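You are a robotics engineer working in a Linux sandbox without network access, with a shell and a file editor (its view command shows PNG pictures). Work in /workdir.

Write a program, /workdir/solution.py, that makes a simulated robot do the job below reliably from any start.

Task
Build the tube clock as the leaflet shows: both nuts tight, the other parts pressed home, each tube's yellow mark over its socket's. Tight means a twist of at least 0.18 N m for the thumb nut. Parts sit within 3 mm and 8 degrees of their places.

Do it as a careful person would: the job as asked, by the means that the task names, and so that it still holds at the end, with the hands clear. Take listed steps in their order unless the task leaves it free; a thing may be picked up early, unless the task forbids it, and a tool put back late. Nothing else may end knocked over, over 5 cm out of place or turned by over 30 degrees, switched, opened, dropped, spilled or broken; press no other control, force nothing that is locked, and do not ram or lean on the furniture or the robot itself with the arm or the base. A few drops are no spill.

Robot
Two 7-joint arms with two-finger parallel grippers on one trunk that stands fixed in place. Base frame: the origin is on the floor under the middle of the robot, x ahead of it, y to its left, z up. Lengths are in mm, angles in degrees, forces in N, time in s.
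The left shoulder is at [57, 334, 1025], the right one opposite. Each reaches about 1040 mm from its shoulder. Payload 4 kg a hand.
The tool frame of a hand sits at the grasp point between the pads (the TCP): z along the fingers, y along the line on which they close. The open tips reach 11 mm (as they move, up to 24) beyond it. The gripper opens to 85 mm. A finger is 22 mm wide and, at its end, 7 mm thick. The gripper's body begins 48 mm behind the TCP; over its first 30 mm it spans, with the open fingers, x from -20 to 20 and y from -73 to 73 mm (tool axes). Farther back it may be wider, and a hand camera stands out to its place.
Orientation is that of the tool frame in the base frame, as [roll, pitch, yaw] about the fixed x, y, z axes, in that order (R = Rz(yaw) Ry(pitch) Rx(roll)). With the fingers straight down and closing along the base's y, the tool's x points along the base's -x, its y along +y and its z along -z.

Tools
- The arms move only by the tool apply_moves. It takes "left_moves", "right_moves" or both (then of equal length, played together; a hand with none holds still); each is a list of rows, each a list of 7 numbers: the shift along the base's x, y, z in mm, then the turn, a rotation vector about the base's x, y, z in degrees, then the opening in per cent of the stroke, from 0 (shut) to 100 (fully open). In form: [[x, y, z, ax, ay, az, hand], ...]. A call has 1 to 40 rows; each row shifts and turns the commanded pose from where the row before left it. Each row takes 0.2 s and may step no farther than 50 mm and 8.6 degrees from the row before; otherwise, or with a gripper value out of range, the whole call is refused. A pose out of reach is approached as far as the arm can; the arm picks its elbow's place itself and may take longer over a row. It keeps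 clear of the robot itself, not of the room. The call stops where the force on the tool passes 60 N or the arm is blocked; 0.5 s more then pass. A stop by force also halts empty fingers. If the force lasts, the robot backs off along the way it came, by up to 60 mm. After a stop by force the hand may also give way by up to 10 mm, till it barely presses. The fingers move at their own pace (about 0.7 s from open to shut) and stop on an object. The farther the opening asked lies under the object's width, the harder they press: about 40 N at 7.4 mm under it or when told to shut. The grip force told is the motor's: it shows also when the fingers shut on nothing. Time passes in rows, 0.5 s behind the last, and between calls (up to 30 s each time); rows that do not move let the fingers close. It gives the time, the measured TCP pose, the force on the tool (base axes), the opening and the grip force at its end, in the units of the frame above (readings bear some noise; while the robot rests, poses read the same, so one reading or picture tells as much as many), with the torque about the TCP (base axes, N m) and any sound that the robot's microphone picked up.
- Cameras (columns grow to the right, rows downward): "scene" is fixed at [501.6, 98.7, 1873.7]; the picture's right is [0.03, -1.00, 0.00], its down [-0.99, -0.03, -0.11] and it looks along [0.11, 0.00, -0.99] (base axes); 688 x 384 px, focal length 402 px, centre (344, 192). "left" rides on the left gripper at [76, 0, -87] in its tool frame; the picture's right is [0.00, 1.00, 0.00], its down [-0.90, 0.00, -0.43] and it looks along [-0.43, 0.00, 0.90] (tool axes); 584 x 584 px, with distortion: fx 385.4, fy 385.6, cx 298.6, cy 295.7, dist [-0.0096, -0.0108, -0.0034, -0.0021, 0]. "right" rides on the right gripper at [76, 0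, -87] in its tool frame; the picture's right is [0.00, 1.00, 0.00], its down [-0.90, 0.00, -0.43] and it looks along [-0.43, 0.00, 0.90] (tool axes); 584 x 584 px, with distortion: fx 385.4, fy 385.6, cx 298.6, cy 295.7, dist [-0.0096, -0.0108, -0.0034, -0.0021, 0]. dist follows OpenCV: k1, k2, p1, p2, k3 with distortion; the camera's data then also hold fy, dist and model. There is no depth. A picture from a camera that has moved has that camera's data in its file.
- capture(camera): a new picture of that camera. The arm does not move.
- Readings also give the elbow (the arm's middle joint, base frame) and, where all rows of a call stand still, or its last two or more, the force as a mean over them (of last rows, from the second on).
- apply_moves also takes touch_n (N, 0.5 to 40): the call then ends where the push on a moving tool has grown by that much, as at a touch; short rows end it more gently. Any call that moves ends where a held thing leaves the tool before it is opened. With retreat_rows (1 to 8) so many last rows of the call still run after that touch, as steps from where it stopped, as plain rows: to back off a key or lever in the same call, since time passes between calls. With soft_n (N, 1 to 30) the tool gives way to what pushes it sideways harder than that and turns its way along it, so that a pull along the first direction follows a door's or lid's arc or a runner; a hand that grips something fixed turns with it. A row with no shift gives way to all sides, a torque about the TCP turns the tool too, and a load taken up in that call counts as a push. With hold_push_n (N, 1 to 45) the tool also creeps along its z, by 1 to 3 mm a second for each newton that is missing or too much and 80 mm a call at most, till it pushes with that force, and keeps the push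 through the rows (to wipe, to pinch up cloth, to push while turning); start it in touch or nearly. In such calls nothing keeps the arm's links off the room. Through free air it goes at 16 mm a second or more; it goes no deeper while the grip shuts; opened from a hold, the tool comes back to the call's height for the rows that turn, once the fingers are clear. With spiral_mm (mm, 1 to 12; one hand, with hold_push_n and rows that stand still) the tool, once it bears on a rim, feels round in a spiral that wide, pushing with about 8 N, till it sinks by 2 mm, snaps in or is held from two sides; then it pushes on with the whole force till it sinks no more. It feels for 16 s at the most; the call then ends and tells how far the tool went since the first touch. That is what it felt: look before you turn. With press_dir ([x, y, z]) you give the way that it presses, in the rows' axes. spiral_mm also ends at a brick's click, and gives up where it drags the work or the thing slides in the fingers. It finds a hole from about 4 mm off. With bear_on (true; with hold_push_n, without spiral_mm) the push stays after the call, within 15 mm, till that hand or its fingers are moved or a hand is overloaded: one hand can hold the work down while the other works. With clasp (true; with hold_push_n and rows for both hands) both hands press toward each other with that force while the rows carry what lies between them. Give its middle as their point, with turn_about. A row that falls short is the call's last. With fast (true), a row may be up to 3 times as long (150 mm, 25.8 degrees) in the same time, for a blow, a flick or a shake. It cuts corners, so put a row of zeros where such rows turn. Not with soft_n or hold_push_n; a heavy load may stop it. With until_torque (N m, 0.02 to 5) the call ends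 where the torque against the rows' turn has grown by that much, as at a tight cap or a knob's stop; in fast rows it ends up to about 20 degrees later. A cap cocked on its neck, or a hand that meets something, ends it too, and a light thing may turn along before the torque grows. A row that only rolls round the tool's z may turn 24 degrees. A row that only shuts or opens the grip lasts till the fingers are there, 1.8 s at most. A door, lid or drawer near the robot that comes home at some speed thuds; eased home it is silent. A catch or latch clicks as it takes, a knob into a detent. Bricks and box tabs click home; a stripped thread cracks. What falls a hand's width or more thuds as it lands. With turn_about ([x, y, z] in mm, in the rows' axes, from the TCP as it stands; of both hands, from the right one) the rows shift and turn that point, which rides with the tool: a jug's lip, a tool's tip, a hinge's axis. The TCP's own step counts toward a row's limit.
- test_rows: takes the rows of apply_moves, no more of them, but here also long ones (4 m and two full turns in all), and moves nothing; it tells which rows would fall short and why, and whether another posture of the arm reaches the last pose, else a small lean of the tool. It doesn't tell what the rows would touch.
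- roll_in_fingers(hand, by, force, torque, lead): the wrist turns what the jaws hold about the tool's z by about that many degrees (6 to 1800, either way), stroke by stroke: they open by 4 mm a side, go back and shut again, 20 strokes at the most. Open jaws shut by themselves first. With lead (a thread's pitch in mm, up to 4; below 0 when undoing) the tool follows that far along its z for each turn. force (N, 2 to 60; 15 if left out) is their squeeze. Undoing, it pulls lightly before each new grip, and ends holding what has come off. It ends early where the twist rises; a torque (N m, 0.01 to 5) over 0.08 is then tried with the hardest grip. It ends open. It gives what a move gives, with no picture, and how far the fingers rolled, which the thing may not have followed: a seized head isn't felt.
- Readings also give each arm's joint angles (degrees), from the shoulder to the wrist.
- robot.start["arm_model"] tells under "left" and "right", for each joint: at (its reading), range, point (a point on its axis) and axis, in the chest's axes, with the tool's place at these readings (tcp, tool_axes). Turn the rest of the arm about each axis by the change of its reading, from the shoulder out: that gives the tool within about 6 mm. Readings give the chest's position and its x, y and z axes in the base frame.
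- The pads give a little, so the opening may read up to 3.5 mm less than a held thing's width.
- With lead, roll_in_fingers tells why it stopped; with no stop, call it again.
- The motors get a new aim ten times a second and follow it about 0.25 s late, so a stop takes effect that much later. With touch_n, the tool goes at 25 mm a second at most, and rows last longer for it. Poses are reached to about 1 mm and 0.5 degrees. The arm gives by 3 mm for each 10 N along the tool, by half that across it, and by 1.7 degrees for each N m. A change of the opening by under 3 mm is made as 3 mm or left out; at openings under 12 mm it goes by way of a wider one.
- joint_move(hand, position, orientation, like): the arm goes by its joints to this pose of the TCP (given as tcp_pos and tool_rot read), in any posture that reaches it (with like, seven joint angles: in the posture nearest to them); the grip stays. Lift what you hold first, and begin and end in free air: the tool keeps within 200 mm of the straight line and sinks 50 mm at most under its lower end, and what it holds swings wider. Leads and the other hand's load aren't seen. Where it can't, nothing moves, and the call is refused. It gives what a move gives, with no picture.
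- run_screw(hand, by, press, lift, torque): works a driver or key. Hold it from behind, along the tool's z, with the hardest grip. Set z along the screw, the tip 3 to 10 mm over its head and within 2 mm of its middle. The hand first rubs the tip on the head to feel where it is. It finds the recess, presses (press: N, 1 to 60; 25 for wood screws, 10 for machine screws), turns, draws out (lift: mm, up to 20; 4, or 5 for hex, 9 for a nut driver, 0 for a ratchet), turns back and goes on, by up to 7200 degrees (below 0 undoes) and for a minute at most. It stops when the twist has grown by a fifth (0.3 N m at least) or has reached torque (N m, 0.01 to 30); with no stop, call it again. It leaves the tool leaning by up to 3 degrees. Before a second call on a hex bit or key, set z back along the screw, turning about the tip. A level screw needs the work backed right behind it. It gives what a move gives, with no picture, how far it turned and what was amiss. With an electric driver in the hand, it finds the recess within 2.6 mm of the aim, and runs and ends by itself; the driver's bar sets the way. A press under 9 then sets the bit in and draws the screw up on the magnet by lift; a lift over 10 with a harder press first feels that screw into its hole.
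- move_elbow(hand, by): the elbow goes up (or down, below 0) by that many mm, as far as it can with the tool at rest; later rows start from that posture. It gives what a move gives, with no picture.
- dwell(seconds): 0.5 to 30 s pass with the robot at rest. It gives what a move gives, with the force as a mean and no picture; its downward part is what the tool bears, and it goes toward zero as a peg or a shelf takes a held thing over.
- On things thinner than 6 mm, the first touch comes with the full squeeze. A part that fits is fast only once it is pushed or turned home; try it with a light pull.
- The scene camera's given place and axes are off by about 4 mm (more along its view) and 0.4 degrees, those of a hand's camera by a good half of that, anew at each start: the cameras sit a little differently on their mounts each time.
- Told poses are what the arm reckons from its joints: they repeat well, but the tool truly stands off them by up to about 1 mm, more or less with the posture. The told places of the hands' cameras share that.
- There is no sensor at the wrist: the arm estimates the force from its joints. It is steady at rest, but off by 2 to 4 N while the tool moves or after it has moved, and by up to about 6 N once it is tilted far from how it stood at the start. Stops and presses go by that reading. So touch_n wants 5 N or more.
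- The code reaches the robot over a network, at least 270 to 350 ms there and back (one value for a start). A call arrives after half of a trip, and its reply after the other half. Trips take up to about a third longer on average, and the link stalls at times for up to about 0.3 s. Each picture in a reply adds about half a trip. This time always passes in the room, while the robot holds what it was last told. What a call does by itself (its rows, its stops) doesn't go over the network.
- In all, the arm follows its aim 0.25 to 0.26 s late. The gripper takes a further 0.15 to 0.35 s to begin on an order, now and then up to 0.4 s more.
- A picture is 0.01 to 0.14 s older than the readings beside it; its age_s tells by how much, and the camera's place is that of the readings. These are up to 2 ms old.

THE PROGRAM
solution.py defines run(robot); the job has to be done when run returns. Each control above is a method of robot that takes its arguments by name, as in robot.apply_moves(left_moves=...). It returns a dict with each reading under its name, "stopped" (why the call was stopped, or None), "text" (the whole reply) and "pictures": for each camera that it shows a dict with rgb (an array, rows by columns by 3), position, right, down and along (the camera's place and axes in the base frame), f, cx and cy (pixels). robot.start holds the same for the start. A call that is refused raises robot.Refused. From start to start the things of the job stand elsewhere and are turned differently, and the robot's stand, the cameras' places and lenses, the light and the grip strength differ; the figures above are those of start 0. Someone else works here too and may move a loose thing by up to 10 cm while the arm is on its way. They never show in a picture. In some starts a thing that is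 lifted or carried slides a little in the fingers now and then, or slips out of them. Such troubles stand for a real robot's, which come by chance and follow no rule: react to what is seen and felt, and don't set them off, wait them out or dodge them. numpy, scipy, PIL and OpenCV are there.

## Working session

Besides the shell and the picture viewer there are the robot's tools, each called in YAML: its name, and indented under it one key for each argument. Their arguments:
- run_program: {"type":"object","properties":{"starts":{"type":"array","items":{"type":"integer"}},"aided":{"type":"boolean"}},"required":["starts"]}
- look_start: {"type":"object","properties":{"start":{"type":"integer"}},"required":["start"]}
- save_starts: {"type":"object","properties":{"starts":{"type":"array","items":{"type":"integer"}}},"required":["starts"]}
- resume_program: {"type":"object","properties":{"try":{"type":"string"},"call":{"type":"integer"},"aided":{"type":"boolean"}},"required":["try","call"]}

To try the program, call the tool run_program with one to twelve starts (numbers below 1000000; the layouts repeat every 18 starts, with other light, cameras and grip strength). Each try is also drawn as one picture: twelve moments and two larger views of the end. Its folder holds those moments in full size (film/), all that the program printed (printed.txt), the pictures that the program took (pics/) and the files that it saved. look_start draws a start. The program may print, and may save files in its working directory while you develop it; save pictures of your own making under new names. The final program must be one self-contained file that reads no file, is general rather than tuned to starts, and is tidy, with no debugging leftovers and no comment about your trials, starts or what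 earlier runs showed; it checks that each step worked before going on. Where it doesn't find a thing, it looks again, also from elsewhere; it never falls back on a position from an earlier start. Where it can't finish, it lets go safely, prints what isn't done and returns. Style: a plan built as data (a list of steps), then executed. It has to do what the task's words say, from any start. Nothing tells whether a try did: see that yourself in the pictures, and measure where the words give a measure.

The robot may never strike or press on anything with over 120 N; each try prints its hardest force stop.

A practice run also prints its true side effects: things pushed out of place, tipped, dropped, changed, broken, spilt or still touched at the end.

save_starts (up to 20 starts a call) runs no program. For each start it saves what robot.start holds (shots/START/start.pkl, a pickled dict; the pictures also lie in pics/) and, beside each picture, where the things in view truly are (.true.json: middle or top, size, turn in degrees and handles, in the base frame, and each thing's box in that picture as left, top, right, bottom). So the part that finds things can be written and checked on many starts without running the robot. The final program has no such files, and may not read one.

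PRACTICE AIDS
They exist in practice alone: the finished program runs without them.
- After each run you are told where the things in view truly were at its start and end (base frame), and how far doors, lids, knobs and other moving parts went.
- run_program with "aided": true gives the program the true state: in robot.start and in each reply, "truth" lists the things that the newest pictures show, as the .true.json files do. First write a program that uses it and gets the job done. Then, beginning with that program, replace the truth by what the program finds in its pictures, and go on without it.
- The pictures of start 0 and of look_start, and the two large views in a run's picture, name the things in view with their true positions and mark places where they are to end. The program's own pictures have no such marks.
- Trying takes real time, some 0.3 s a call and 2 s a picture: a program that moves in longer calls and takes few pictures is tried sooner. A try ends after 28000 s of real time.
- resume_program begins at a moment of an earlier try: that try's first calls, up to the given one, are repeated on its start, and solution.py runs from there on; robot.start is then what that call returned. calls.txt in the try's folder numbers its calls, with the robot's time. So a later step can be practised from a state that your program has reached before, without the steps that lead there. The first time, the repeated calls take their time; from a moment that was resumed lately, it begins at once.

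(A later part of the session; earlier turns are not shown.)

```bash
cd /workdir; wc -l dev/src/*; cat /tmp/r82.py; cat /tmp/ed.py
```

```text
    13 dev/src/0_head.py
    76 dev/src/a_geo.py
    94 dev/src/b_shapes.py
    87 dev/src/c_view.py
   103 dev/src/d_fit.py
   150 dev/src/d_look.py
    89 dev/src/e_kit.py
   198 dev/src/f_arm.py
   312 dev/src/g_find.py
   400 dev/src/h_plan.py
    13 dev/src/h_steps.py
   151 dev/src/i_world.py
   587 dev/src/j_job.py
  2273 total
exec(open('/workdir/dev/replay.py').read())
r=Rep('034_start82',6); w=r.w; w.loose=[t for t in w.loose if t.kind in('rack','tube','lamp','knob')]; w.base.pose[0,3]=685
t=Thing('nut',shift(822,-35,755)); w.loose.append(t); route=r.job.route(PLAN[6]); P=[]
for group in ([291,293],[298,300],[306,308]):
    t.pose,t.sureness=w.locate(t,[r.view(n) for n in group],135); P.append(t.pose); print(where(t),tell(route,route.pick(t.pose,w.room(t))))
    push=shove(route,t.pose,w.room(t),w.bench)
    if push: arm,a,b=push; print('   shove',arm.name,put(a,(0,0,tip_depth(0))).round(1),'tilt %.0f'%tilt(a),(b-a)[:3,3].round(1))
    else: print('   none')
pickle.dump(P,open('/tmp/p82.pk','wb')); print(w.bench.mat.points[::2].round())
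import re
def sub(f,a,b,n=1):
    p='/workdir/dev/src/'+f; s=open(p).read()
    assert s.count(a)==n,(f,s.count(a),a[:70]); open(p,'w').write(s.replace(a,b))
```

```bash
cd /workdir; cat dev/src/h_plan*
```

```text
# ---------------------------------------------------------------- room for the hand

GAPE, RELEASE, GAPE_PRICES = 16.0, 7.0, {16.0: 0.0, 10.0: 0.4, 6.0: 1.4}


def hand_boxes(width):
    """The middles and half sizes of boxes that enclose the hand at this opening; the first six are the fingers."""
    tip, y = tip_depth(width), width / 2
    one_side = np.array([[(-11, y, tip - 38), (11, y + 7, tip)], [(-6.5, y + 7, tip - 42), (6.5, y + 13.3, tip - 6.5)],
                         [(-14, y + 1, tip - 58), (14, y + 15, tip - 39)], [(-14, y + 15, tip - 58), (14, y + 34, tip - 44)],
                         [(-20, 5, -90), (20, 58 + 0.19 * width, tip - 57)]])
    rest = [[(-20, -20, -100), (20, 20, -47)], [(-38, -42, -150), (38, 42, -97)], [(36, -14, -124), (99, 14, -84)],
            [(-58, -17, -125), (-30, 17, -86)], [(0, -48, -184), (84, 48, -132)], [(-46, -46, -350), (46, 46, -150)]]
    boxes = np.vstack([np.stack([one_side, one_side * (1, -1, 1)], 1).reshape(-1, 2, 3), rest])
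    return boxes.mean(1), np.abs(boxes[:, 1] - boxes[:, 0]) / 2


def skin(middle, half, spacing):
    """Points all over a box."""
    points = lattice(*(np.linspace(-1, 1, int(np.ceil(2 * h / spacing)) + 1) for h in half))
    return middle + half * points[np.abs(points).max(1) == 1]


@functools.lru_cache(None)
def hand_points(width):
    """Points on the fingers, and on the rest of the hand."""
    boxes = list(zip(*hand_boxes(width)))
    return np.vstack([skin(*b, 4.5) for b in boxes[:4]] + [skin(*b, 7) for b in boxes[4:6]]), \
        np.vstack([skin(*b, 15 if b[0][2] > -130 else 25) for b in boxes[6:]])


def hand_hull(width):
    """The boxes that enclose the hand, as a shape."""
    return Shape([box(*zip(middle - half, middle + half), "black", False) for middle, half in zip(*hand_boxes(width))])


def hands_apart(first, first_width, seconds, second_width):
    """The least gap between a hand at one pose and a hand at each of several others."""
    (a, half_a), (b, half_b) = hand_boxes(first_width), hand_boxes(second_width)
    relative = inv(first) @ seconds
    R, p = relative[:, :3, :3], relative[:, :3, 3]
    b_in_a, a_in_b = R @ b.T + p[..., None], R.transpose(0, 2, 1) @ (a.T - p[..., None])
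    wide_b, wide_a = np.abs(R) @ half_b.T, np.abs(R).transpose(0, 2, 1) @ half_a.T
    gaps = np.full((len(seconds), len(a), len(b)), -np.inf)
    for k in range(3):
        np.maximum(gaps, np.abs(b_in_a[:, k, None] - a[:, k, None]) - wide_b[:, k, None] - half_a[:, k, None], out=gaps)
        np.maximum(gaps, np.abs(a_in_b[:, k, :, None] - b[:, k]) - wide_a[:, k, :, None] - half_b[:, k], out=gaps)
    gaps[:, 6:] -= 4
    gaps[:, :, 6:] -= 4
    return gaps.reshape(len(seconds), -1).min(1)


class Room:
    """The free space over the bench, from the heights of the known things and the likely heights of the rest;
    and the tool poses at which a grip has failed."""

    def __init__(self, known, clutter, posts, misses):
        self.maps = {"known": known, "all": np.maximum(known, clutter), "posts": posts}
        self.widened, self.misses = {}, misses

    def headroom(self, poses, points, margin, which="all"):
        """For each pose, how far its points stay above all that lies within the margin of them."""
        if (margin, which) not in self.widened:
            disc = np.hypot(*np.mgrid[-15:16, -15:16]) * CELL <= margin
            self.widened[margin, which] = cv2.dilate(self.maps[which].astype(np.float32), disc.astype(np.uint8))
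        onto_map = np.diag([1 / CELL, 1 / CELL, 1, 1]) @ shift(*-BENCH[:, 0]) @ poses
        points = np.c_[points, np.ones(len(points))].T.astype(np.float32)
        row, column, z = onto_map[:, :3].transpose(1, 0, 2).astype(np.float32) @ points
        return (z - cv2.remap(self.widened[margin, which], column, row, cv2.INTER_NEAREST, borderValue=0)).min(1)

    def crowding(self, poses, shut, opened):
        """What speaks against a hand that opens and shuts at these poses: 0 with ample room, inf if it would hit."""
        (fingers, body), tips = hand_points(round(min(opened, STROKE))), hand_points(round(shut))[0]
        fingers = np.vstack([fingers, tips[tips[:, 2] > 5]])
        cost = np.zeros(len(poses))
        for which, points, margin, height, price in (
                ("known", fingers, 0, -1, np.inf), ("known", body, 3, 2, np.inf),
                ("known", fingers, 2, 0.8, 1), ("known", body, 7, 4, 3),
                ("all", fingers, 2, 0.8, 8), ("all", body, 7, 4, 5), ("all", fingers, 4.5, 0.8, 0.8),
                ("all", fingers, 9, 0.8, 0.3), ("all", body, 16, 12, 0.6),
                ("all", body, 0, -15, 3), ("posts", body, 7, 4, 10), ("posts", body, 0, 0, 30), ("posts", fingers, 0, -10, 30)):
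            left = np.flatnonzero(np.isfinite(cost))
            if len(left):
                cost[left[self.headroom(poses[left], points, margin, which) < height]] += price
        return cost


# ---------------------------------------------------------------- ways to hold a part

ROUND, STANDING = ("nut", "knob", "lamp"), (*MODULES, "nut", "knob")
SHAKY = 5.0
LEANS = (*ALL_ROUND, -22.5, -7.5, 7.5, 22.5)
FINE_LEANS = (*ALL_ROUND, *(a + b for a in (0, 180) for b in (-26, -20, -7.5, 7.5, 20, 26)))


def grips(kind):
    """Where pads can hold a kind: turns about its z, width, half length and z span of the faces, aims and bites."""
    if kind in MODULES:
        _, length, width, _ = MODULES[kind]
        return [(turns, 2 * across, along, (0, 10), [5, 8], np.arange(-2.5, 8))
                for turns, across, along in (((0, 180), width, length), ((90, 270), length, width))]
    return {"plate": [((0, 180), 48, 30, (0, 4), [2], (1.5, 4, 6, 8, 10))],
            "nut": [(ALL_ROUND, NUT_WIDTH, 0, (5, 15), [10], (0, 2, 4, 6, 7.5))],
            "knob": [(ALL_ROUND, 21, 0, (0, 15.5), [8], (-1.5, -0.7, 0.5, 2.5, 4, 5.5, 8))],
            "lamp": [(ALL_ROUND, 11.2, 0, (8, 50), [24, 32, 40], (3.5, 10))],
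            "tube": [(ALL_ROUND, 20.2, 0, (8, 19), [9, 13.5, 18], (3.5, 6, 8)),
                     (ALL_ROUND, 18, 0, (19, 59), [34, 41, 48], (3.5, 6, 8, 12)),
                     ((0, 180), 6, 5, (1, 8), [-5, -7], (3, 6)), ((90, 270), 11, 3, (1, 8), [-5, -7], (3, 6))]}[kind]


def grip_flaw(kind, tool, width, half, span):
    """What speaks against a hold whose pads close along the part's y: little of the faces held, or off centre."""
    def on_pad(xs, zs):
        faces = lattice(xs, [0], zs)
        x, _, z = put(inv(tool), faces).T
        return faces, np.minimum(11 - np.abs(x), 18.75 - np.abs(z - tip_depth(width) + 18.75))
    on_peg = kind == "tube" and span[0] < 8
    if kind == "tube" and width < 20 and on_pad((-10, 0, 10) if on_peg else [0], np.arange(8, 19.1))[1].max() > -1.9:
        return np.inf
    faces, inside = on_pad(np.arange(-half, half + 0.1), np.arange(span[0] + 0.5, span[1]))
    held = np.clip(inside / (2 if half else 5), 0, 1)
    height = span[1] - span[0]
    enough = held.sum() / (height * min(20 if kind == "plate" else 15, 2 * half) if half else min(0.75 * height, 18))
    if enough < 0.3:
        return np.inf
    return 3 * max(1 - enough, 0) + 0.12 * abs(held @ faces[:, 0] / held.sum()) + 1.5 * on_peg


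class Holds:
    """The ways to hold a kind of part: the tool's poses in its frame, with the widths and what speaks against them."""

    def __init__(self, kind):
        hull, table = Solid(SHAPES[kind].corners, "", False), []
        for turns, width, half, span, aims, bites in grips(kind):
            fingers, body = hand_points(round(width))
            behind = np.vstack([fingers[fingers[:, 2] < tip_depth(width) - 40], body])
            for lean, aim, bite in itertools.product(FINE_LEANS if kind in MODULES else LEANS, aims, bites):
                tool = shift(z=aim) @ turn("y", 180 + lean) @ shift(z=bite - tip_depth(width))
                flaw = grip_flaw(kind, tool, width, half, span)
                if np.isfinite(flaw) and hull.distance(put(tool, behind)).min() > 2:
                    table += [(turn("z", spin) @ tool, width, flaw, len(table)) for spin in turns]
        for bite, aside, roll in itertools.product((4, 6), (-5, 0, 5), (-90, 90)) if kind == "tube" else ():
            end_to_end = shift(z=35) @ turn("y", 90) @ turn("z", roll) @ shift(aside, 0, bite - tip_depth(70))
            table += [(turn("z", spin) @ end_to_end, 70, 3.0 + abs(aside) / 5, len(table)) for spin in ALL_ROUND]
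        for above, side in itertools.product((1.0, 3.8), (-90, 90)) if kind == "tube" else ():
            pinch = shift(z=13.5) @ turn("y", side) @ shift(z=-above - tip_depth(20))
            table += [(turn("z", spin) @ pinch, 20.2, SHAKY + above, len(table)) for spin in ALL_ROUND]
        self.tools, self.widths, self.flaws, self.families = map(np.array, zip(*table))


HOLDS = functools.lru_cache(None)(Holds)


def downward(yaw=0.0, lean=0.0):
    """The tool pointing down, with its camera towards the yaw and its fingers leaning that way."""
    return turn("z", yaw) @ turn("y", -lean) @ frame(np.diag([1.0, -1, -1]))


def tilt(poses):
    """How far the tool is from pointing straight down, in degrees."""
    return np.degrees(np.arccos(np.clip(-poses[..., 2, 2], -1, 1)))


def reach_cost(arm, room, poses, widths, gape, steepest):
    """What speaks against working at these poses with the fingers that much wider than the widths."""
    cost = np.where(tilt(poses) > steepest, np.inf, arm.strain(poses) + (tilt(poses) / 35) ** 2)
    for width in np.unique(widths):
        some = np.flatnonzero(np.isfinite(cost) & (widths == width))
        cost[some] += room.crowding(poses[some], width, width + gape)
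    return cost


def levelled(kind, T):
    """The pose of a round part, turned a little about its axis so that one of its holds closes level."""
    if kind not in (*ROUND, "tube") or abs(T[2, 2]) > 0.995:
        return T
    return T @ turn("z", (np.degrees(np.arctan2(T[2, 1], T[2, 0])) + 7.5) % 15 - 7.5)


def best(costs, count):
    order = np.argsort(costs)[:count]
    return order[np.isfinite(costs[order])]


def resting(kind):
    """The attitudes in which a part stays put on the mat, or rocks upright, each with its lowest point at z = 0."""
    on_side = [turn("x", 90) @ turn("z", roll) for roll in range(45, 316, 15)]
    on_end = [np.eye(4), turn("x", 180), *(turn("x", 25) @ turn("z", spin) for spin in ALL_ROUND)]
    ways = {"plate": [np.eye(4)], "nut": on_end, "knob": on_end, "lamp": on_side,
            "tube": on_side}.get(kind) or [turn("x", roll) for roll in (0, 90, 180, 270)]
    return np.array([shift(z=-put(way, SHAPES[kind].corners)[:, 2].min()) @ way for way in ways])


def laying(ways, tools, widths, least):
    """For each hold and each resting attitude, what speaks against laying the part down that way."""
    ups = ways[:, 2, :3] @ tools[:, :3, :3]
    clear = tools[:, :3, 3] @ ways[:, 2, :3].T + ways[:, 2, 3]
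    for width in np.unique(widths):
        middles, halves = map(np.vstack, zip(hand_boxes(width), hand_boxes(min(width + GAPE, STROKE))))
        some = widths == width
        clear[some] += (ups[some] @ middles.T - np.abs(ups[some]) @ halves.T).min(-1)
    slant = np.degrees(np.arccos(np.clip(-ups[..., 2], -1, 1)))
    return np.where((clear > least) & (slant < 53), (slant / 45) ** 2, np.inf)


def anyhow(arm):
    """An attitude in which to lay the held part down: one that it rests in, or else the one with the least fall."""
    ways = resting(arm.part.kind)
    costs = laying(ways, inv(arm.grasp)[None], np.array([arm.held]), -1.0)[0]
    if np.isfinite(costs).any():
        return ways[costs.argmin()]
    points = np.vstack([arm.part.shape.corners, put(inv(arm.grasp), np.vstack(hand_points(round(arm.held))))])
    ways = [downward(0, lean) @ frame(arm.grasp[:3, :3]) for lean in range(-50, 51, 10)]
    ways = [shift(z=-put(way, points)[:, 2].min()) @ way for way in ways]
    return min(ways, key=lambda way: middle(arm.part.kind, way)[2])


Pick = collections.namedtuple("Pick", "cost arm hold tool gape")


class Route:
    """The cheapest way for a part to its seat: straight there, from hand to hand, or laid down and taken anew.
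    A part that is taken early has to be laid down."""

    HAND_OVER, SET_DOWN, DETOUR = 4.0, 4.5, 13.0

    def __init__(self, arms, kind, goal, room, laid=0, early=False):
        self.arms, self.kind, self.goal, self.room, self.holds = arms, kind, goal, room, HOLDS(kind)
        self.barred = np.inf if early else 0.0
        holds, seats, self.ways = self.holds, {}, resting(kind)
        for arm in arms:
            costs = self.seating(arm, goal @ holds.tools, holds.widths)
            if kind in ROUND:
                costs = np.array(ndimage.minimum(costs, holds.families, holds.families))
            seats[arm] = costs + holds.flaws ** 2
        lying = laying(self.ways, holds.tools, holds.widths, 0.8)
        self.anew = np.full(len(self.ways), np.inf if kind == "plate" else self.DETOUR * (1 + laid))
        self.upright = {arm: (lying[:, 0] + holds.flaws + seats[arm]).min() for arm in arms}
        if kind in STANDING:
            standing = self.ways[:, 2, 2] > 0.9
            self.anew[standing] = self.SET_DOWN * (1 + laid) + min(self.upright.values()) + 20 * (1 - self.ways[standing, 2, 2])
        self.onward = {arm: holds.flaws + np.minimum(seats[arm] + self.barred, (lying + self.anew).min(1)) for arm in arms}

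    def seating(self, arm, poses, widths):
        cost = reach_cost(arm, self.room, poses, widths, RELEASE, 4 if self.kind == "nut" else 48)
        cost += arm.strain(shift(z=25) @ poses) / 4
        if self.kind == "tube":
            eyes = unit((poses[:, :3, :3] @ MOUNT[:3, 3] + poses[:, :3, 3] - self.goal[:3, 3]) @ self.goal[:3, :2])
            cost += np.clip(eyes[:, 1] + 0.55, 0, 0.7) + 3 * (widths > 19)
        return cost

    def seat_now(self, arm, tool, width):
        """The cost of seating the part from this hold, and its turn about its own z in the seat."""
        spins = np.array([turn("z", spin) for spin in (range(0, 360, 10) if self.kind in ROUND else [0])])
        costs = self.seating(arm, self.goal @ spins @ tool, np.full(len(spins), width))
        return costs.min(), spins[costs.argmin()]

    def passing(self, tool, width, some, least=1.5):
        """What speaks against passing the part from this hold to each of some holds of the table."""
        tools, widths = self.holds.tools[some], self.holds.widths[some]
        facing = -tools[:, :3, 2] @ tool[:3, 2]
        apart = np.where((facing > -0.35) & (widths < 60), 99.0, 0.0)
        for other in np.unique(widths):
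            for gape in (0, GAPE):
                left = np.flatnonzero((widths == other) & (apart > least))
                if len(left):
                    gaps = hands_apart(tool, min(width + gape, STROKE), tools[left], other + gape)
                    apart[left] = np.minimum(apart[left], gaps)
        cost = self.HAND_OVER + 0.3 * np.clip(8 - apart, 0, None) + 4 * np.clip(-facing, 0, None)
        return np.where(apart > least, cost, np.inf)

    def hand_over(self, arm, tool, width, twice=False, limit=np.inf):
        """The cost from here on if the other hand takes the part, and the hold in which it does."""
        holds, onward = self.holds, self.onward[arm.partner]
        useful = np.where(onward < min(limit - self.HAND_OVER, self.DETOUR), onward, np.inf)
        some = np.flatnonzero(holds.flaws < 0.6)[::11] if twice else best(useful, 400 if self.kind == "tube" else 1500)
        costs = self.passing(tool, width, some) + (holds.flaws[some] if twice else onward[some])
        if twice:
            some, costs = some[best(costs, 50)], costs[best(costs, 50)]
            for n, k in enumerate(some):
                costs[n] += self.hand_over(arm.partner, holds.tools[k], holds.widths[k], limit=limit - costs[n])[0]
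                limit = min(limit, costs[n])
        return (costs.min(), some[costs.argmin()]) if len(some) else (np.inf, None)

    def next_move(self, arm, tool, width, flaw):
        """What to do with a part in this hold, and the detail of it."""
        seating, spin = self.seat_now(arm, tool, width)
        lying = laying(self.ways, tool[None], np.array([width]), -1.0)[0] + self.anew
        moves = [(seating + flaw ** 2 + self.barred, "seat", spin), (lying.min(), "lay down", self.ways[lying.argmin()])]
        for twice in (False, True) if flaw < SHAKY else ():
            cost, hold = self.hand_over(arm, tool, width, twice, min(move[0] for move in moves))
            moves.append((cost, "pass", hold))
        cost, move, detail = min(moves, key=lambda move: move[0])
        return (move, detail) if np.isfinite(cost) else ("lay down", anyhow(arm))

    def pick(self, T, room, favoured=np.eye(4), favour=0.0):
        """The best way to take the part from the pose T; the more favour, the nearer it keeps to a favoured tool pose."""
        holds, poses, found = self.holds, levelled(self.kind, T) @ self.holds.tools, (np.inf, None, None)
        extra = 6 * np.abs(poses[:, 2, 1]) * (self.kind in (*ROUND, "tube"))
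        extra += favour * np.linalg.norm((poses - favoured) / (1, 1, 1, 50), axis=(1, 2))
        for miss in room.misses:
            near = np.linalg.norm((poses - miss) @ (0, 0, 20, 1), axis=1) < 9
            extra += 4 * (near & (np.abs(poses[:, :3, 1] @ miss[:3, 1]) > 0.9))
        gapes = {arm: np.array([reach_cost(arm, room, poses, holds.widths, gape, 62) + price
                                for gape, price in GAPE_PRICES.items()]) for arm in self.arms}
        costs = {arm: gapes[arm].min(0) + extra for arm in self.arms}
        for arm in self.arms:
            k = (costs[arm] + self.onward[arm]).argmin()
            found = min(found, (costs[arm][k] + self.onward[arm][k], arm, k), key=lambda way: way[0])
        for twice, count in ((False, 90), (True, 4)):
            for arm in self.arms:
                order = best(costs[arm] + holds.flaws, len(poses))
                if self.kind in ROUND:
                    order = order[np.sort(np.unique(holds.families[order], return_index=True)[1])]
                for k in order[:count]:
                    cost = costs[arm][k] + holds.flaws[k]
                    if cost + self.HAND_OVER * (1 + twice) < found[0] and holds.flaws[k] < SHAKY:
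                        cost += self.hand_over(arm, holds.tools[k], holds.widths[k], twice, found[0] - cost)[0]
                        found = min(found, (cost, arm, k), key=lambda way: way[0])
        cost, arm, k = found
        return Pick(cost, arm, k, poses[k], list(GAPE_PRICES)[gapes[arm][:, k].argmin()]) if arm else Pick(*found, None, 0)


def in_free_air(room, T, width, least):
    """Whether a hand at this pose, and as it backs off from it, stays that far above all things."""
    points = np.vstack(hand_points(round(min(width + GAPE, STROKE))))
    return room.headroom(np.array([T, T @ shift(z=-60)]), points, 24).min() > least


def meeting(giver, kind, tools, widths, room):
    """Where the part is to be as it passes between these two holds: low down, and easy for both arms."""
    across = unit(tools[0][:3, 2] - tools[1][:3, 2])
    square = frame(axes_zy((0, -giver.side, 0), UP) @ axes_zy(across, (0.37, 0.53, 0.76)).T) @ shift(*-SHAPES[kind].centre)
    slants, places = lattice((-25, 0, 25), (-20, 0, 20), ALL_ROUND), lattice((570, 640), (-150, -50, 50), (870, 910, 960, 1020))
    turns = np.array([turn("z", a) @ turn("x", b) @ turn("y", c) @ square for a, b, c in slants])
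    poses = (np.array([shift(*place) for place in places])[:, None] @ turns).reshape(-1, 4, 4)
    cost = np.add.outer(places[:, 2] / 150, np.abs(slants[:, :2]).sum(1) / 150).ravel()
    for arm, tool in zip((giver, giver.partner), tools):
        cost += arm.strain(poses @ tool, 2) + arm.strain(poses @ tool @ shift(z=-60), 2)
        cost += np.abs(arm.posture(poses @ tool)[0][:, 6] - arm.joints[6]) / 900
    for k in best(cost, 2000):
        if all(in_free_air(room, poses[k] @ tool, width, 40) for tool, width in zip(tools, widths)):
            return poses[k]
    raise Trouble("the hands can't meet")


def vantages(arm, kind, T, tools, width, base, room):
    """Poses, best first, from which a free hand sees a part at T while the other hand works at the poses 'tools'."""
    sights = lattice((190, 225, 260, 300, 360, 430), (18, 30, 44), ALL_ROUND)
    aim = shift(*put(T, (0, 0, 15)))
    cameras = np.array([aim @ turn("z", yaw) @ turn("y", 90 + dip) @ shift(z=-far) for far, dip, yaw in sights])
    poses = (cameras[:, None] @ np.array([turn("z", roll) @ inv(MOUNT) for roll in range(0, 360, 30)])).reshape(-1, 4, 4)
    wrists = poses[:, :3, 3] - WRIST_TO_TCP * poses[:, :3, 2]
    aside = arm.side * (wrists[:, 1] - put(tools[0], (0, 0, -WRIST_TO_TCP))[1])
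    cost = arm.strain(poses, 2) + np.abs(arm.posture(poses)[0][:, 6] - arm.joints[6]) / 400 + (tilt(poses) / 90) ** 2
    cost[(wrists[:, 0] < 230) | (aside < 130) | (tilt(poses) > 75)] = np.inf
    left = np.flatnonzero(np.isfinite(cost))
    if not len(left):
        return []
    apart = np.min([hands_apart(tool, width + RELEASE, poses[left], STROKE) for tool in tools], 0)
    cost[left[(apart < 24) | (room.headroom(poses[left], np.vstack(hand_points(STROKE)), 22) < 15)]] = np.inf
    poses, cost = poses.reshape(len(sights), -1, 4, 4), cost.reshape(len(sights), -1)
    rolls, own = cost.argmin(1), unit(T[:3, 3] - (tools[0] @ MOUNT)[:3, 3])
    cost = cost.min(1) + sights[:, 0] / 200 + 1.5 * np.abs(cameras[:, :3, 2] @ own)
    cost += 6 * np.clip(0.85 - cameras[:, :3, 2] @ T[:3, 1], 0, 0.6) * (kind == "tube")
    some, screens = best(cost, 40), [(hand_hull(width), tools[0]), base]
    for k in some:
        eye = cameras[k, :3, 3]
        for shape, weight in ((SHAPES[kind], 3), (MARK, 3 * (kind == "tube"))):
            points = put(T, shape.outline(put(inv(T), eye), 2.0)[0])
            cost[k] += weight * hidden(points, eye, screens).mean()
    return [poses[k, rolls[k]] for k in some[np.argsort(cost[some])]]


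def shove(route, T, room, bench):
    """A push by the shut fingers that frees a hemmed-in part, if there is one: the arm and the tool's first and last pose."""
    shape, runs, pushes = SHAPES[route.kind], np.arange(0, 150, 10), []
    core = shape.centre + 0.7 * (shape.corners - shape.centre)
    T = shift(z=max((bench.ground[bench.cells(put(T, core))] + 1 - put(T, core)[:, 2]).max(), 0)) @ T
    body, centre = put(T, shape.corners), put(T, shape.centre)
    for yaw in range(0, 360, 5):
        way, across = turn("z", yaw)[:3, :2].T
        if route.kind in ("tube", "lamp") and abs(way @ T[:3, 2]) < 0.9:
            continue
        moves = np.array([shift(*run * way) for run in runs])
        level = bench.ground[bench.cells(centre + (runs[:, None] + 10) * way)] == bench.ground[bench.cells(centre)]
        free = np.cumprod(level & (room.headroom(shift(*12 * way) @ moves @ T, core, 0) > 0)) > 0
        rear = body[body @ way < (body @ way).min() + 4].mean(0)
        behind = (*(rear - 20 * way)[:2], max(body[:, 2].min(), bench.ground[bench.cells(rear - 20 * way)] - 1) + 4)
        for arm, aside, roll, lean in itertools.product(route.arms, range(-8, 9, 4), (-90, 90), (0, 15, 30)):
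            start = shift(*behind + aside * across) @ turn("y", -lean) @ downward(yaw + roll) @ shift(z=-tip_depth(0))
            costs = np.maximum.accumulate(reach_cost(arm, room, moves @ start, 0 * runs, 0, 31)) + abs(aside) / 5
            pushes += [(costs[k] + runs[k] / 50, arm, start, runs[k] * way) for k in range(3, len(runs), 2) if free[k]]
    found, tried = (np.inf,), []
    for cost, arm, start, move in sorted(pushes, key=lambda push: push[0]):
        if cost < min(found[0] - 5, 14.5) and len(tried) < 14 and all(np.linalg.norm(move - other) > 15 for other in tried):
            tried.append(move)
            cost += route.pick(shift(*move - 12 * unit(move)) @ T, room).cost
            found = min(found, (cost, arm, start, shift(*move) @ start), key=lambda push: push[0])
    return found[1:]
```

```bash
cd /workdir; cat dev/src/j_job.py | sed -n 1,330p
```

```text
# ---------------------------------------------------------------- doing the job

HOVER, PINCH_PRESS, BASE_PLAY, DOWN = 45.0, 2.8, 40.0, [0, 0, -1]
NUT_TORQUE, HEMMED_IN, ATTEMPTS = 0.27, 16.0, 12
SURVEY = {"right": (-60, -220, -380, -530), "left": (70, 230, 390, 550)}


class Job:
    def __init__(self, robot):
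        self.world, self.arms = World(), [Arm(robot, "left"), Arm(robot, "right")]
        for arm, partner in zip(self.arms, self.arms[::-1]):
            arm.partner = partner

    # ------------------------------------------------------------ getting about

    def outline(self, arm):
        """Points on the hand and on what it holds."""
        points = [*hand_points(round(max(arm.opening, arm.width)))]
        if arm.part:
            low, high = arm.part.shape.corners.min(0), arm.part.shape.corners.max(0)
            points.append(put(arm.grasp, skin((low + high) / 2, (high - low) / 2, 15)))
        return np.vstack(points)

    def path(self, arm, goal):
        """Poses up, across and down to the goal, no higher than they must be; and whether they keep off the other hand."""
        def apart(poses):
            return hands_apart(arm.partner.pose, arm.partner.width, np.array(poses), max(arm.opening, arm.width)).min()
        step, points, least = 28 if arm.part else ROW_MM, self.outline(arm), min(apart([arm.pose, goal]), 30) - 4
        room, poses = self.world.room() if self.world.base else None, None
        for level in np.arange(min(arm.pose[2, 3], goal[2, 3]), 1100, 15).tolist() + [1100]:
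            start = arm.within_reach(raised(arm.pose, level))
            across = [arm.within_reach(T) for T in (start, *arm.wound(start, raised(goal, level), step))]
            if level == 1100 or room is None or room.headroom(np.array(across), points, 22).min() > 12:
                up = between(arm.pose, start, 20) if not small(gap(arm.pose, start), 1, 1) else []
                down = between(across[-1], goal, 20) if not small(gap(across[-1], goal), 0.1, 0.1) else []
                poses = up + across[0 if up else 1:] + (across[-1:] + down if down else [])
                if apart(poses) > least:
                    return poses, True
        return poses, False

    def travel(self, arm, goal):
        """Takes the hand to the goal; by way of its berth if its posture doesn't let it go straight."""
        for again in (False, True):
            arrived = arm.follow(self.path(arm, goal)[0])
            self.check_hold(arm)
            if arrived:
                return
            if again or arm.stopped:
                arm.balked.append(goal)
            if arm.stopped:
                raise Trouble(f"the {arm.name} arm was stopped on its way: {arm.stopped}")
            arm.go(arm.within_reach(raised(arm.pose, SWING_LEVEL)))
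            arm.swing(arm.berth)
            if goal is arm.berth:
                return self.check_hold(arm)
        raise Trouble(f"the {arm.name} arm can't get there")

    def park(self, arm):
        if not arm.parked():
            self.travel(arm, arm.berth)
        if np.abs(arm.posture(arm.berth)[0] - arm.joints).max() > 130:
            arm.swing(arm.berth)

    def clear_over(self, arm, T):
        """The pose, raised until the hand is well clear of all things, and within reach."""
        lack = 8 - self.world.room().headroom(T[None], self.outline(arm), 8)[0]
        return arm.within_reach(shift(z=max(lack, 0)) @ T)

    def gripping(self, arm, width):
        return width - 4.5 < arm.width < width + 3

    def lose(self, kind, T, why):
        """Notes that a part has got away near this pose, to be looked for."""
        self.world.loose.append(Thing(kind, shift(z=MAT_Z - T[2, 3]) @ T, 0.0))
        raise Trouble(why)

    def check_hold(self, arm):
        if arm.part and not self.gripping(arm, arm.held):
            kind, arm.part = arm.part.kind, None
            arm.stay(4)
            self.lose(kind, arm.measured @ arm.grasp, f"the {kind} isn't in the {arm.name} hand as it should be")

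    # ------------------------------------------------------------ looking

    def survey(self):
        """Looks over the whole bench with both hands."""
        views, tool = [], downward(0, 10)
        for arm in self.arms[::-1]:
            self.park(arm.partner)
            self.park(arm)
            arm.opening, pictures = 0 if arm.part else STROKE, []
            for x, y in [(580, y) for y in SURVEY[arm.name][::-1]] + [(770, y) for y in SURVEY[arm.name]]:
                self.travel(arm, shift(*(x, y, 1060) - (tool @ MOUNT)[:3, 3]) @ tool)
                pictures.append(arm.picture())
            if arm.mount is MOUNT:
                arm.calibrate(pictures)
            views += [arm.view(picture) for picture in pictures]
        taken = collections.Counter(part.kind for part in (*self.world.seated, *(arm.part for arm in self.arms)) if part)
        self.world.take_stock(views, {kind: count - taken[kind] for kind, count in COUNTS.items()})

    def seek(self, thing, radius=135):
        """Looks from above for a thing; tells whether it was found within the radius of its last place."""
        place, views = middle(thing.kind, thing.pose), []
        arm = min(self.arms, key=lambda arm: (arm.part is not None, -arm.side * place[1]))
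        self.park(arm.partner)
        arm.opening = STROKE
        for aside in (-45, 45):
            tool = downward(0, 20)
            eye = (max(place[0] - 20, 500), place[1] + aside, 1010 + 50 * (thing.kind == "base"))
            self.travel(arm, self.clear_over(arm, shift(*eye - (tool @ MOUNT)[:3, 3]) @ tool))
            views.append(arm.look())
        thing.pose, thing.sureness = self.world.locate(thing, views, radius)
        return thing.sureness > SEEN

    def see_grasp(self, arm, *views):
        """Measures how the part lies between the fingers, from the hand's own picture and maybe one by the other hand."""
        for view in views[1:]:
            view.screens.append((hand_hull(arm.width), views[0].tool))
        T, sureness, arm.part.hints = held_pose(arm.part.kind, views[0].tool @ arm.grasp, views[0].tool, views, arm.part.hints)
        arm.grasp = inv(views[0].tool) @ T
        return sureness

    def see_base(self, arm, view):
        """Measures where the base stands."""
        base, offsets = self.world.base, lattice(*[np.arange(-6, 6.1, 0.75)] * 2, [0])
        screens = [(arm.part.shape, view.tool @ arm.grasp)] if arm.part else []
        T = shift(*base.pose[:2, 3], MAT_Z) @ turn("z", heading(base.pose))
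        T[:3, 3] += offsets[(edge_sweep(base.shape, T, view, offsets) - 0.01 * (offsets ** 2).sum(1)).argmax()]
        T, met = fit_edges(base.shape, T, [view], firmness([3, 3, 0.1, 0.02, 0.02, 1]), (6, 4, 3, 2, 2), 1.0, screens)
        if met < 0.35:
            base.sureness = 0.0
            raise Trouble("the base isn't where it was")
        base.pose = T
        return met

    def post_watch(self, arm, step, T, tools):
        """Brings the other hand to where it sees the step's part at T; tells whether there is such a place."""
        watcher, world = arm.partner, self.world
        watcher.opening = STROKE
        base = world.assembly(step), world.base.pose
        for place in vantages(watcher, step.kind, T, tools, arm.held, base, world.room())[:6]:
            poses, clear = self.path(watcher, place)
            if clear:
                watcher.follow(poses)
                return small(gap(watcher.measured, place), 30, 10)
        return False

    def views_of_seat(self, arm, step, T, watched):
        """The hand's picture of the step's part at T, and the watching hand's, which is set right by the base's edges."""
        base, views = self.world.base, [arm.look()]
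        self.see_base(arm, views[0])
        hand = hand_hull(arm.width), arm.pose
        if watched and not arm.partner.parked():
            view = arm.partner.look()
            seen, met = fit_edges(base.shape, base.pose, [view], firmness([1.5] * 3 + [0.25] * 3), (7, 5, 3, 2, 2), 1.0,
                                  [hand, (SHAPES[step.kind], T)][:1 + bool(arm.part)])
            view.T = base.pose @ inv(seen) @ view.T
            for shape, pose in (hand, (self.world.assembly(step), base.pose)):
                view.screen(shape, pose, middle(step.kind, T))
            views += [view] if met > 0.3 else []
        return views

    # ------------------------------------------------------------ picking up

    def fetch(self, route, things=()):
        """Picks up one of these things, or else any loose part of the route's kind; gives the arm that holds it."""
        world = self.world
        things = things or world.strays(route.kind) or [thing for thing in world.loose if thing.kind == route.kind]
        ways = [(route.pick(thing.pose, world.room(thing)), thing) for thing in things]
        if not ways:
            raise Trouble(f"no {route.kind} is to be seen")
        pick, thing = min(ways, key=lambda way: min(way[0].cost, 99) + 20 * max(0.8 - way[1].sureness, 0))
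        views, thing.sureness, balky = [], 0.0, thing.kind != "plate" and sum(map(thing.near, world.misses)) > 1
        for looks in range(7):
            if not pick.arm or balky and not looks:
                pick, views = self.free(thing, route, balky or looks > 2), []
            arm, width, last = pick.arm, route.holds.widths[pick.hold], pick
            self.park(arm.partner)
            arm.opening = min(width + 45, STROKE)
            aside = shift(*-40 * pick.tool[:3, 0] * (1, 1, 0) + 50 * UP) if not views else np.eye(4)
            self.travel(arm, self.clear_over(arm, aside @ shift(z=HOVER) @ pick.tool))
            views.append(arm.look())
            thing.pose, thing.sureness = world.locate(thing, views[-3:], 8)
            if thing.sureness < SEEN:
                world.doubt(thing)
                raise Trouble(f"the {route.kind} isn't where it was")
            pick = route.pick(thing.pose, world.room(thing), last.tool, 0.5 * max(looks, 1))
            if len(views) > 1 and pick.arm is arm and small(gap(last.tool, pick.tool), 15, 20):
                return self.take(pick, thing, route.holds)
        raise Trouble(f"the {route.kind} can't be made out")

    def free(self, thing, route, doubtful):
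        """Pushes a part into the open if a close look shows it hemmed in, or if that is in doubt; gives the way to pick it."""
        for pushes in range(3):
            if not self.seek(thing):
                thing.sureness = 0.0
                raise Trouble(f"the {thing.kind} isn't where it was")
            room = self.world.room(thing)
            pick = route.pick(thing.pose, room)
            push = (not pick.arm or doubtful and not pushes) and shove(route, thing.pose, room, self.world.bench)
            if not push and pick.arm:
                return pick
            if not push:
                break
            arm, start, end = push
            self.park(arm.partner)
            arm.opening = 0
            self.travel(arm, self.clear_over(arm, shift(z=25) @ start))
            self.reach_down(arm, start, thing)
            arm.go(end, 5, touch_n=10)
            self.world.misses.clear()
            thing.pose = shift(*(arm.pose - start)[:2, 3]) @ thing.pose
            arm.go(shift(*4 * unit(start[:3, 3] - end[:3, 3])) @ arm.pose, 4)
            arm.go(self.clear_over(arm, shift(z=HOVER) @ arm.pose), 10)
        raise Trouble(f"the {thing.kind} lies where the fingers can't get at it")

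    def reach_down(self, arm, tool, thing):
        """Lowers the fingers gently to the pose. If they meet something, it is noted for the next try."""
        if arm.go(tool, 5, touch_n=8):
            return
        if small(gap(arm.measured, tool), 3, 3):
            arm.go(shift(z=1.2) @ arm.pose, 2)
        elif not arm.go(tool, 3, touch_n=8) and not small(gap(arm.measured, tool), 3, 3):
            tips = Shape([box(8, about(side * (arm.width / 2 + 3.5), 2.5), (-1, 1), "black") for side in (-1, 1)])
            self.world.bumps.append((tips, arm.measured @ shift(z=tip_depth(arm.width))))
            self.world.misses.append(tool)
            arm.go(shift(z=30) @ arm.pose, 15)
            thing.sureness = 0.0
            raise Trouble(f"something is in the way of the fingers at the {thing.kind}")

    def take(self, pick, thing, holds):
        arm, world, stray = pick.arm, self.world, thing in self.world.strays(thing.kind)
        arm.opening = min(holds.widths[pick.hold] + pick.gape, STROKE)
        arm.go(self.clear_over(arm, shift(z=25) @ pick.tool), 15)
        self.reach_down(arm, pick.tool, thing)
        if holds.flaws[pick.hold] >= SHAKY:
            arm.go(shift(z=-PINCH_PRESS) @ pick.tool, 1)
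        if thing.kind == "nut" and world.on_stud(thing):
            self.unscrew(arm)
        arm.grip(0)
        world.loose.remove(thing)
        if thing.kind == "plate":
            supports = world.bench.footprint([(thing.shape, thing.pose)], 0)
            world.clutter[supports] = np.maximum(world.clutter[supports], thing.pose[2, 3])
        arm.part, arm.held, arm.flaw = thing, holds.widths[pick.hold], holds.flaws[pick.hold]
        deeper = min(gap(arm.measured, pick.tool)[:3] @ pick.tool[:3, 2], 3)
        arm.grasp, start = shift(z=deeper) @ inv(pick.tool) @ thing.pose, arm.pose
        if not self.gripping(arm, arm.held):
            self.let_go(arm, pick.gape)
            world.doubt(thing)
            world.misses.append(pick.tool)
            self.lose(thing.kind, thing.pose, f"the fingers missed the {thing.kind}")
        lifted = arm.go(arm.within_reach(shift(z=30) @ start), 8, **{"touch_n": 7} if stray else {})
        if not lifted and self.gripping(arm, arm.held):
            arm.go(start, 3)
            self.let_go(arm, pick.gape)
            world.fixed(thing)
            raise Trouble(f"the {thing.kind} doesn't come away")
        world.misses = [miss for miss in world.misses if not thing.near(miss)]
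        self.check_hold(arm)
        self.see_grasp(arm, arm.look())
        return arm

    def let_go(self, arm, gape):
        """Opens the fingers a little and lifts them off the part."""
        arm.part = None
        arm.grip(max(arm.held + gape, arm.width + 4))
        arm.go(self.clear_over(arm, shift(z=25) @ arm.pose), 8)

    # ------------------------------------------------------------ changing the hold

    def hand_over(self, giver, route, hold):
        """Passes the part to the other hand, unless it turns out to lie otherwise than thought; gives the arm that has it."""
        taker, part, planned = giver.partner, giver.part, giver.grasp
        tool, width = route.holds.tools[hold], route.holds.widths[hold]
        place = meeting(giver, part.kind, (inv(planned), tool), (giver.held, width), self.world.room())
        self.park(taker)
        self.travel(giver, place @ inv(planned))
        taker.opening = width + 40
        self.travel(taker, place @ tool @ shift(z=-110))
        taker.go(place @ tool @ shift(z=-50), 20)
        views = giver.look(), taker.look()
        self.check_hold(giver)
        self.see_grasp(giver, *views)
        goal = giver.pose @ giver.grasp @ tool
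        fits = np.isfinite(route.passing(inv(giver.grasp), giver.held, [hold], 0.0)[0] + taker.strain(goal))
        if not (fits and small(gap(place @ tool, goal), 25, 30) and in_free_air(self.world.room(), goal, width, 15)):
            taker.go(taker.pose @ shift(z=-60), 20)
            return giver
        taker.opening = width + GAPE
        if taker.go(goal @ shift(z=-30), 10):
            taker.pose = taker.measured
            taker.go(goal, 5, touch_n=8)
        if small(gap(taker.measured, goal), 3.5, 4):
            taker.grip(0)
        if taker.opening or not self.gripping(taker, width):
            taker.grip(width + GAPE)
            taker.go(taker.pose @ shift(z=-110), 15)
            self.check_hold(giver)
            raise Trouble(f"the hands can't pass the {part.kind}")
        taker.part, taker.held, taker.flaw, taker.grasp = part, width, route.holds.flaws[hold], inv(tool)
        giver.part = None
        giver.grip(giver.held + GAPE)
        giver.go(giver.pose @ shift(z=-55), 12)
        self.check_hold(taker)
        self.see_grasp(taker, taker.look(), giver.look())
        giver.go(giver.pose @ shift(z=-30), 15)
        self.park(giver)
        return taker

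    def free_spot(self, arm, way, route):
        """Where on the mat the held part can be laid in this attitude, and be taken again by the arm that needs it."""
        world, part = self.world, arm.part
        room, grid = world.room(), world.bench.grid[::12, ::12].reshape(-1, 2)
        free = ndimage.distance_transform_edt(np.abs(room.maps["all"] - MAT_Z) < 2, CELL)[::12, ::12].ravel()
        way = shift(*-middle(part.kind, way)[:2]) @ way
        far = np.linalg.norm(grid - (arm.pose[:2, 3] + (580, arm.side * 150)) / 2, axis=1) / 200 + np.maximum(60 - free, 0) / 8
        if route:
            above = np.array([shift(*place, MAT_Z + 20) @ downward() for place in grid])
            strains = {other: np.minimum(other.strain(above, 2), 6) for other in self.arms}
            far += strains[arm] + np.min([strains[other] + min(route.upright[other], 20) for other in self.arms], 0)
        spots = best(np.where(free > min(part.shape.radius, 40) + 10, far, np.inf), 30)
        poses = np.array([shift(*grid[k], MAT_Z) @ turn("z", yaw) @ way for k in spots for yaw in ALL_ROUND]).reshape(-1, 4, 4)
        tools = shift(z=2) @ poses @ inv(arm.grasp)
        cost = np.repeat(far[spots], len(ALL_ROUND)) + np.abs(arm.posture(tools)[0][:, 6] - arm.joints[6]) / 900
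        cost += reach_cost(arm, room, tools, np.full(len(poses), arm.held), GAPE, 60)
        some = best(cost, 8)
        if not len(some):
            raise Trouble(f"there is no place to lay the {part.kind} down")
        return poses[min(some, key=lambda k: cost[k] + (min(route.pick(poses[k], room).cost, 99) if route else 0))]
```

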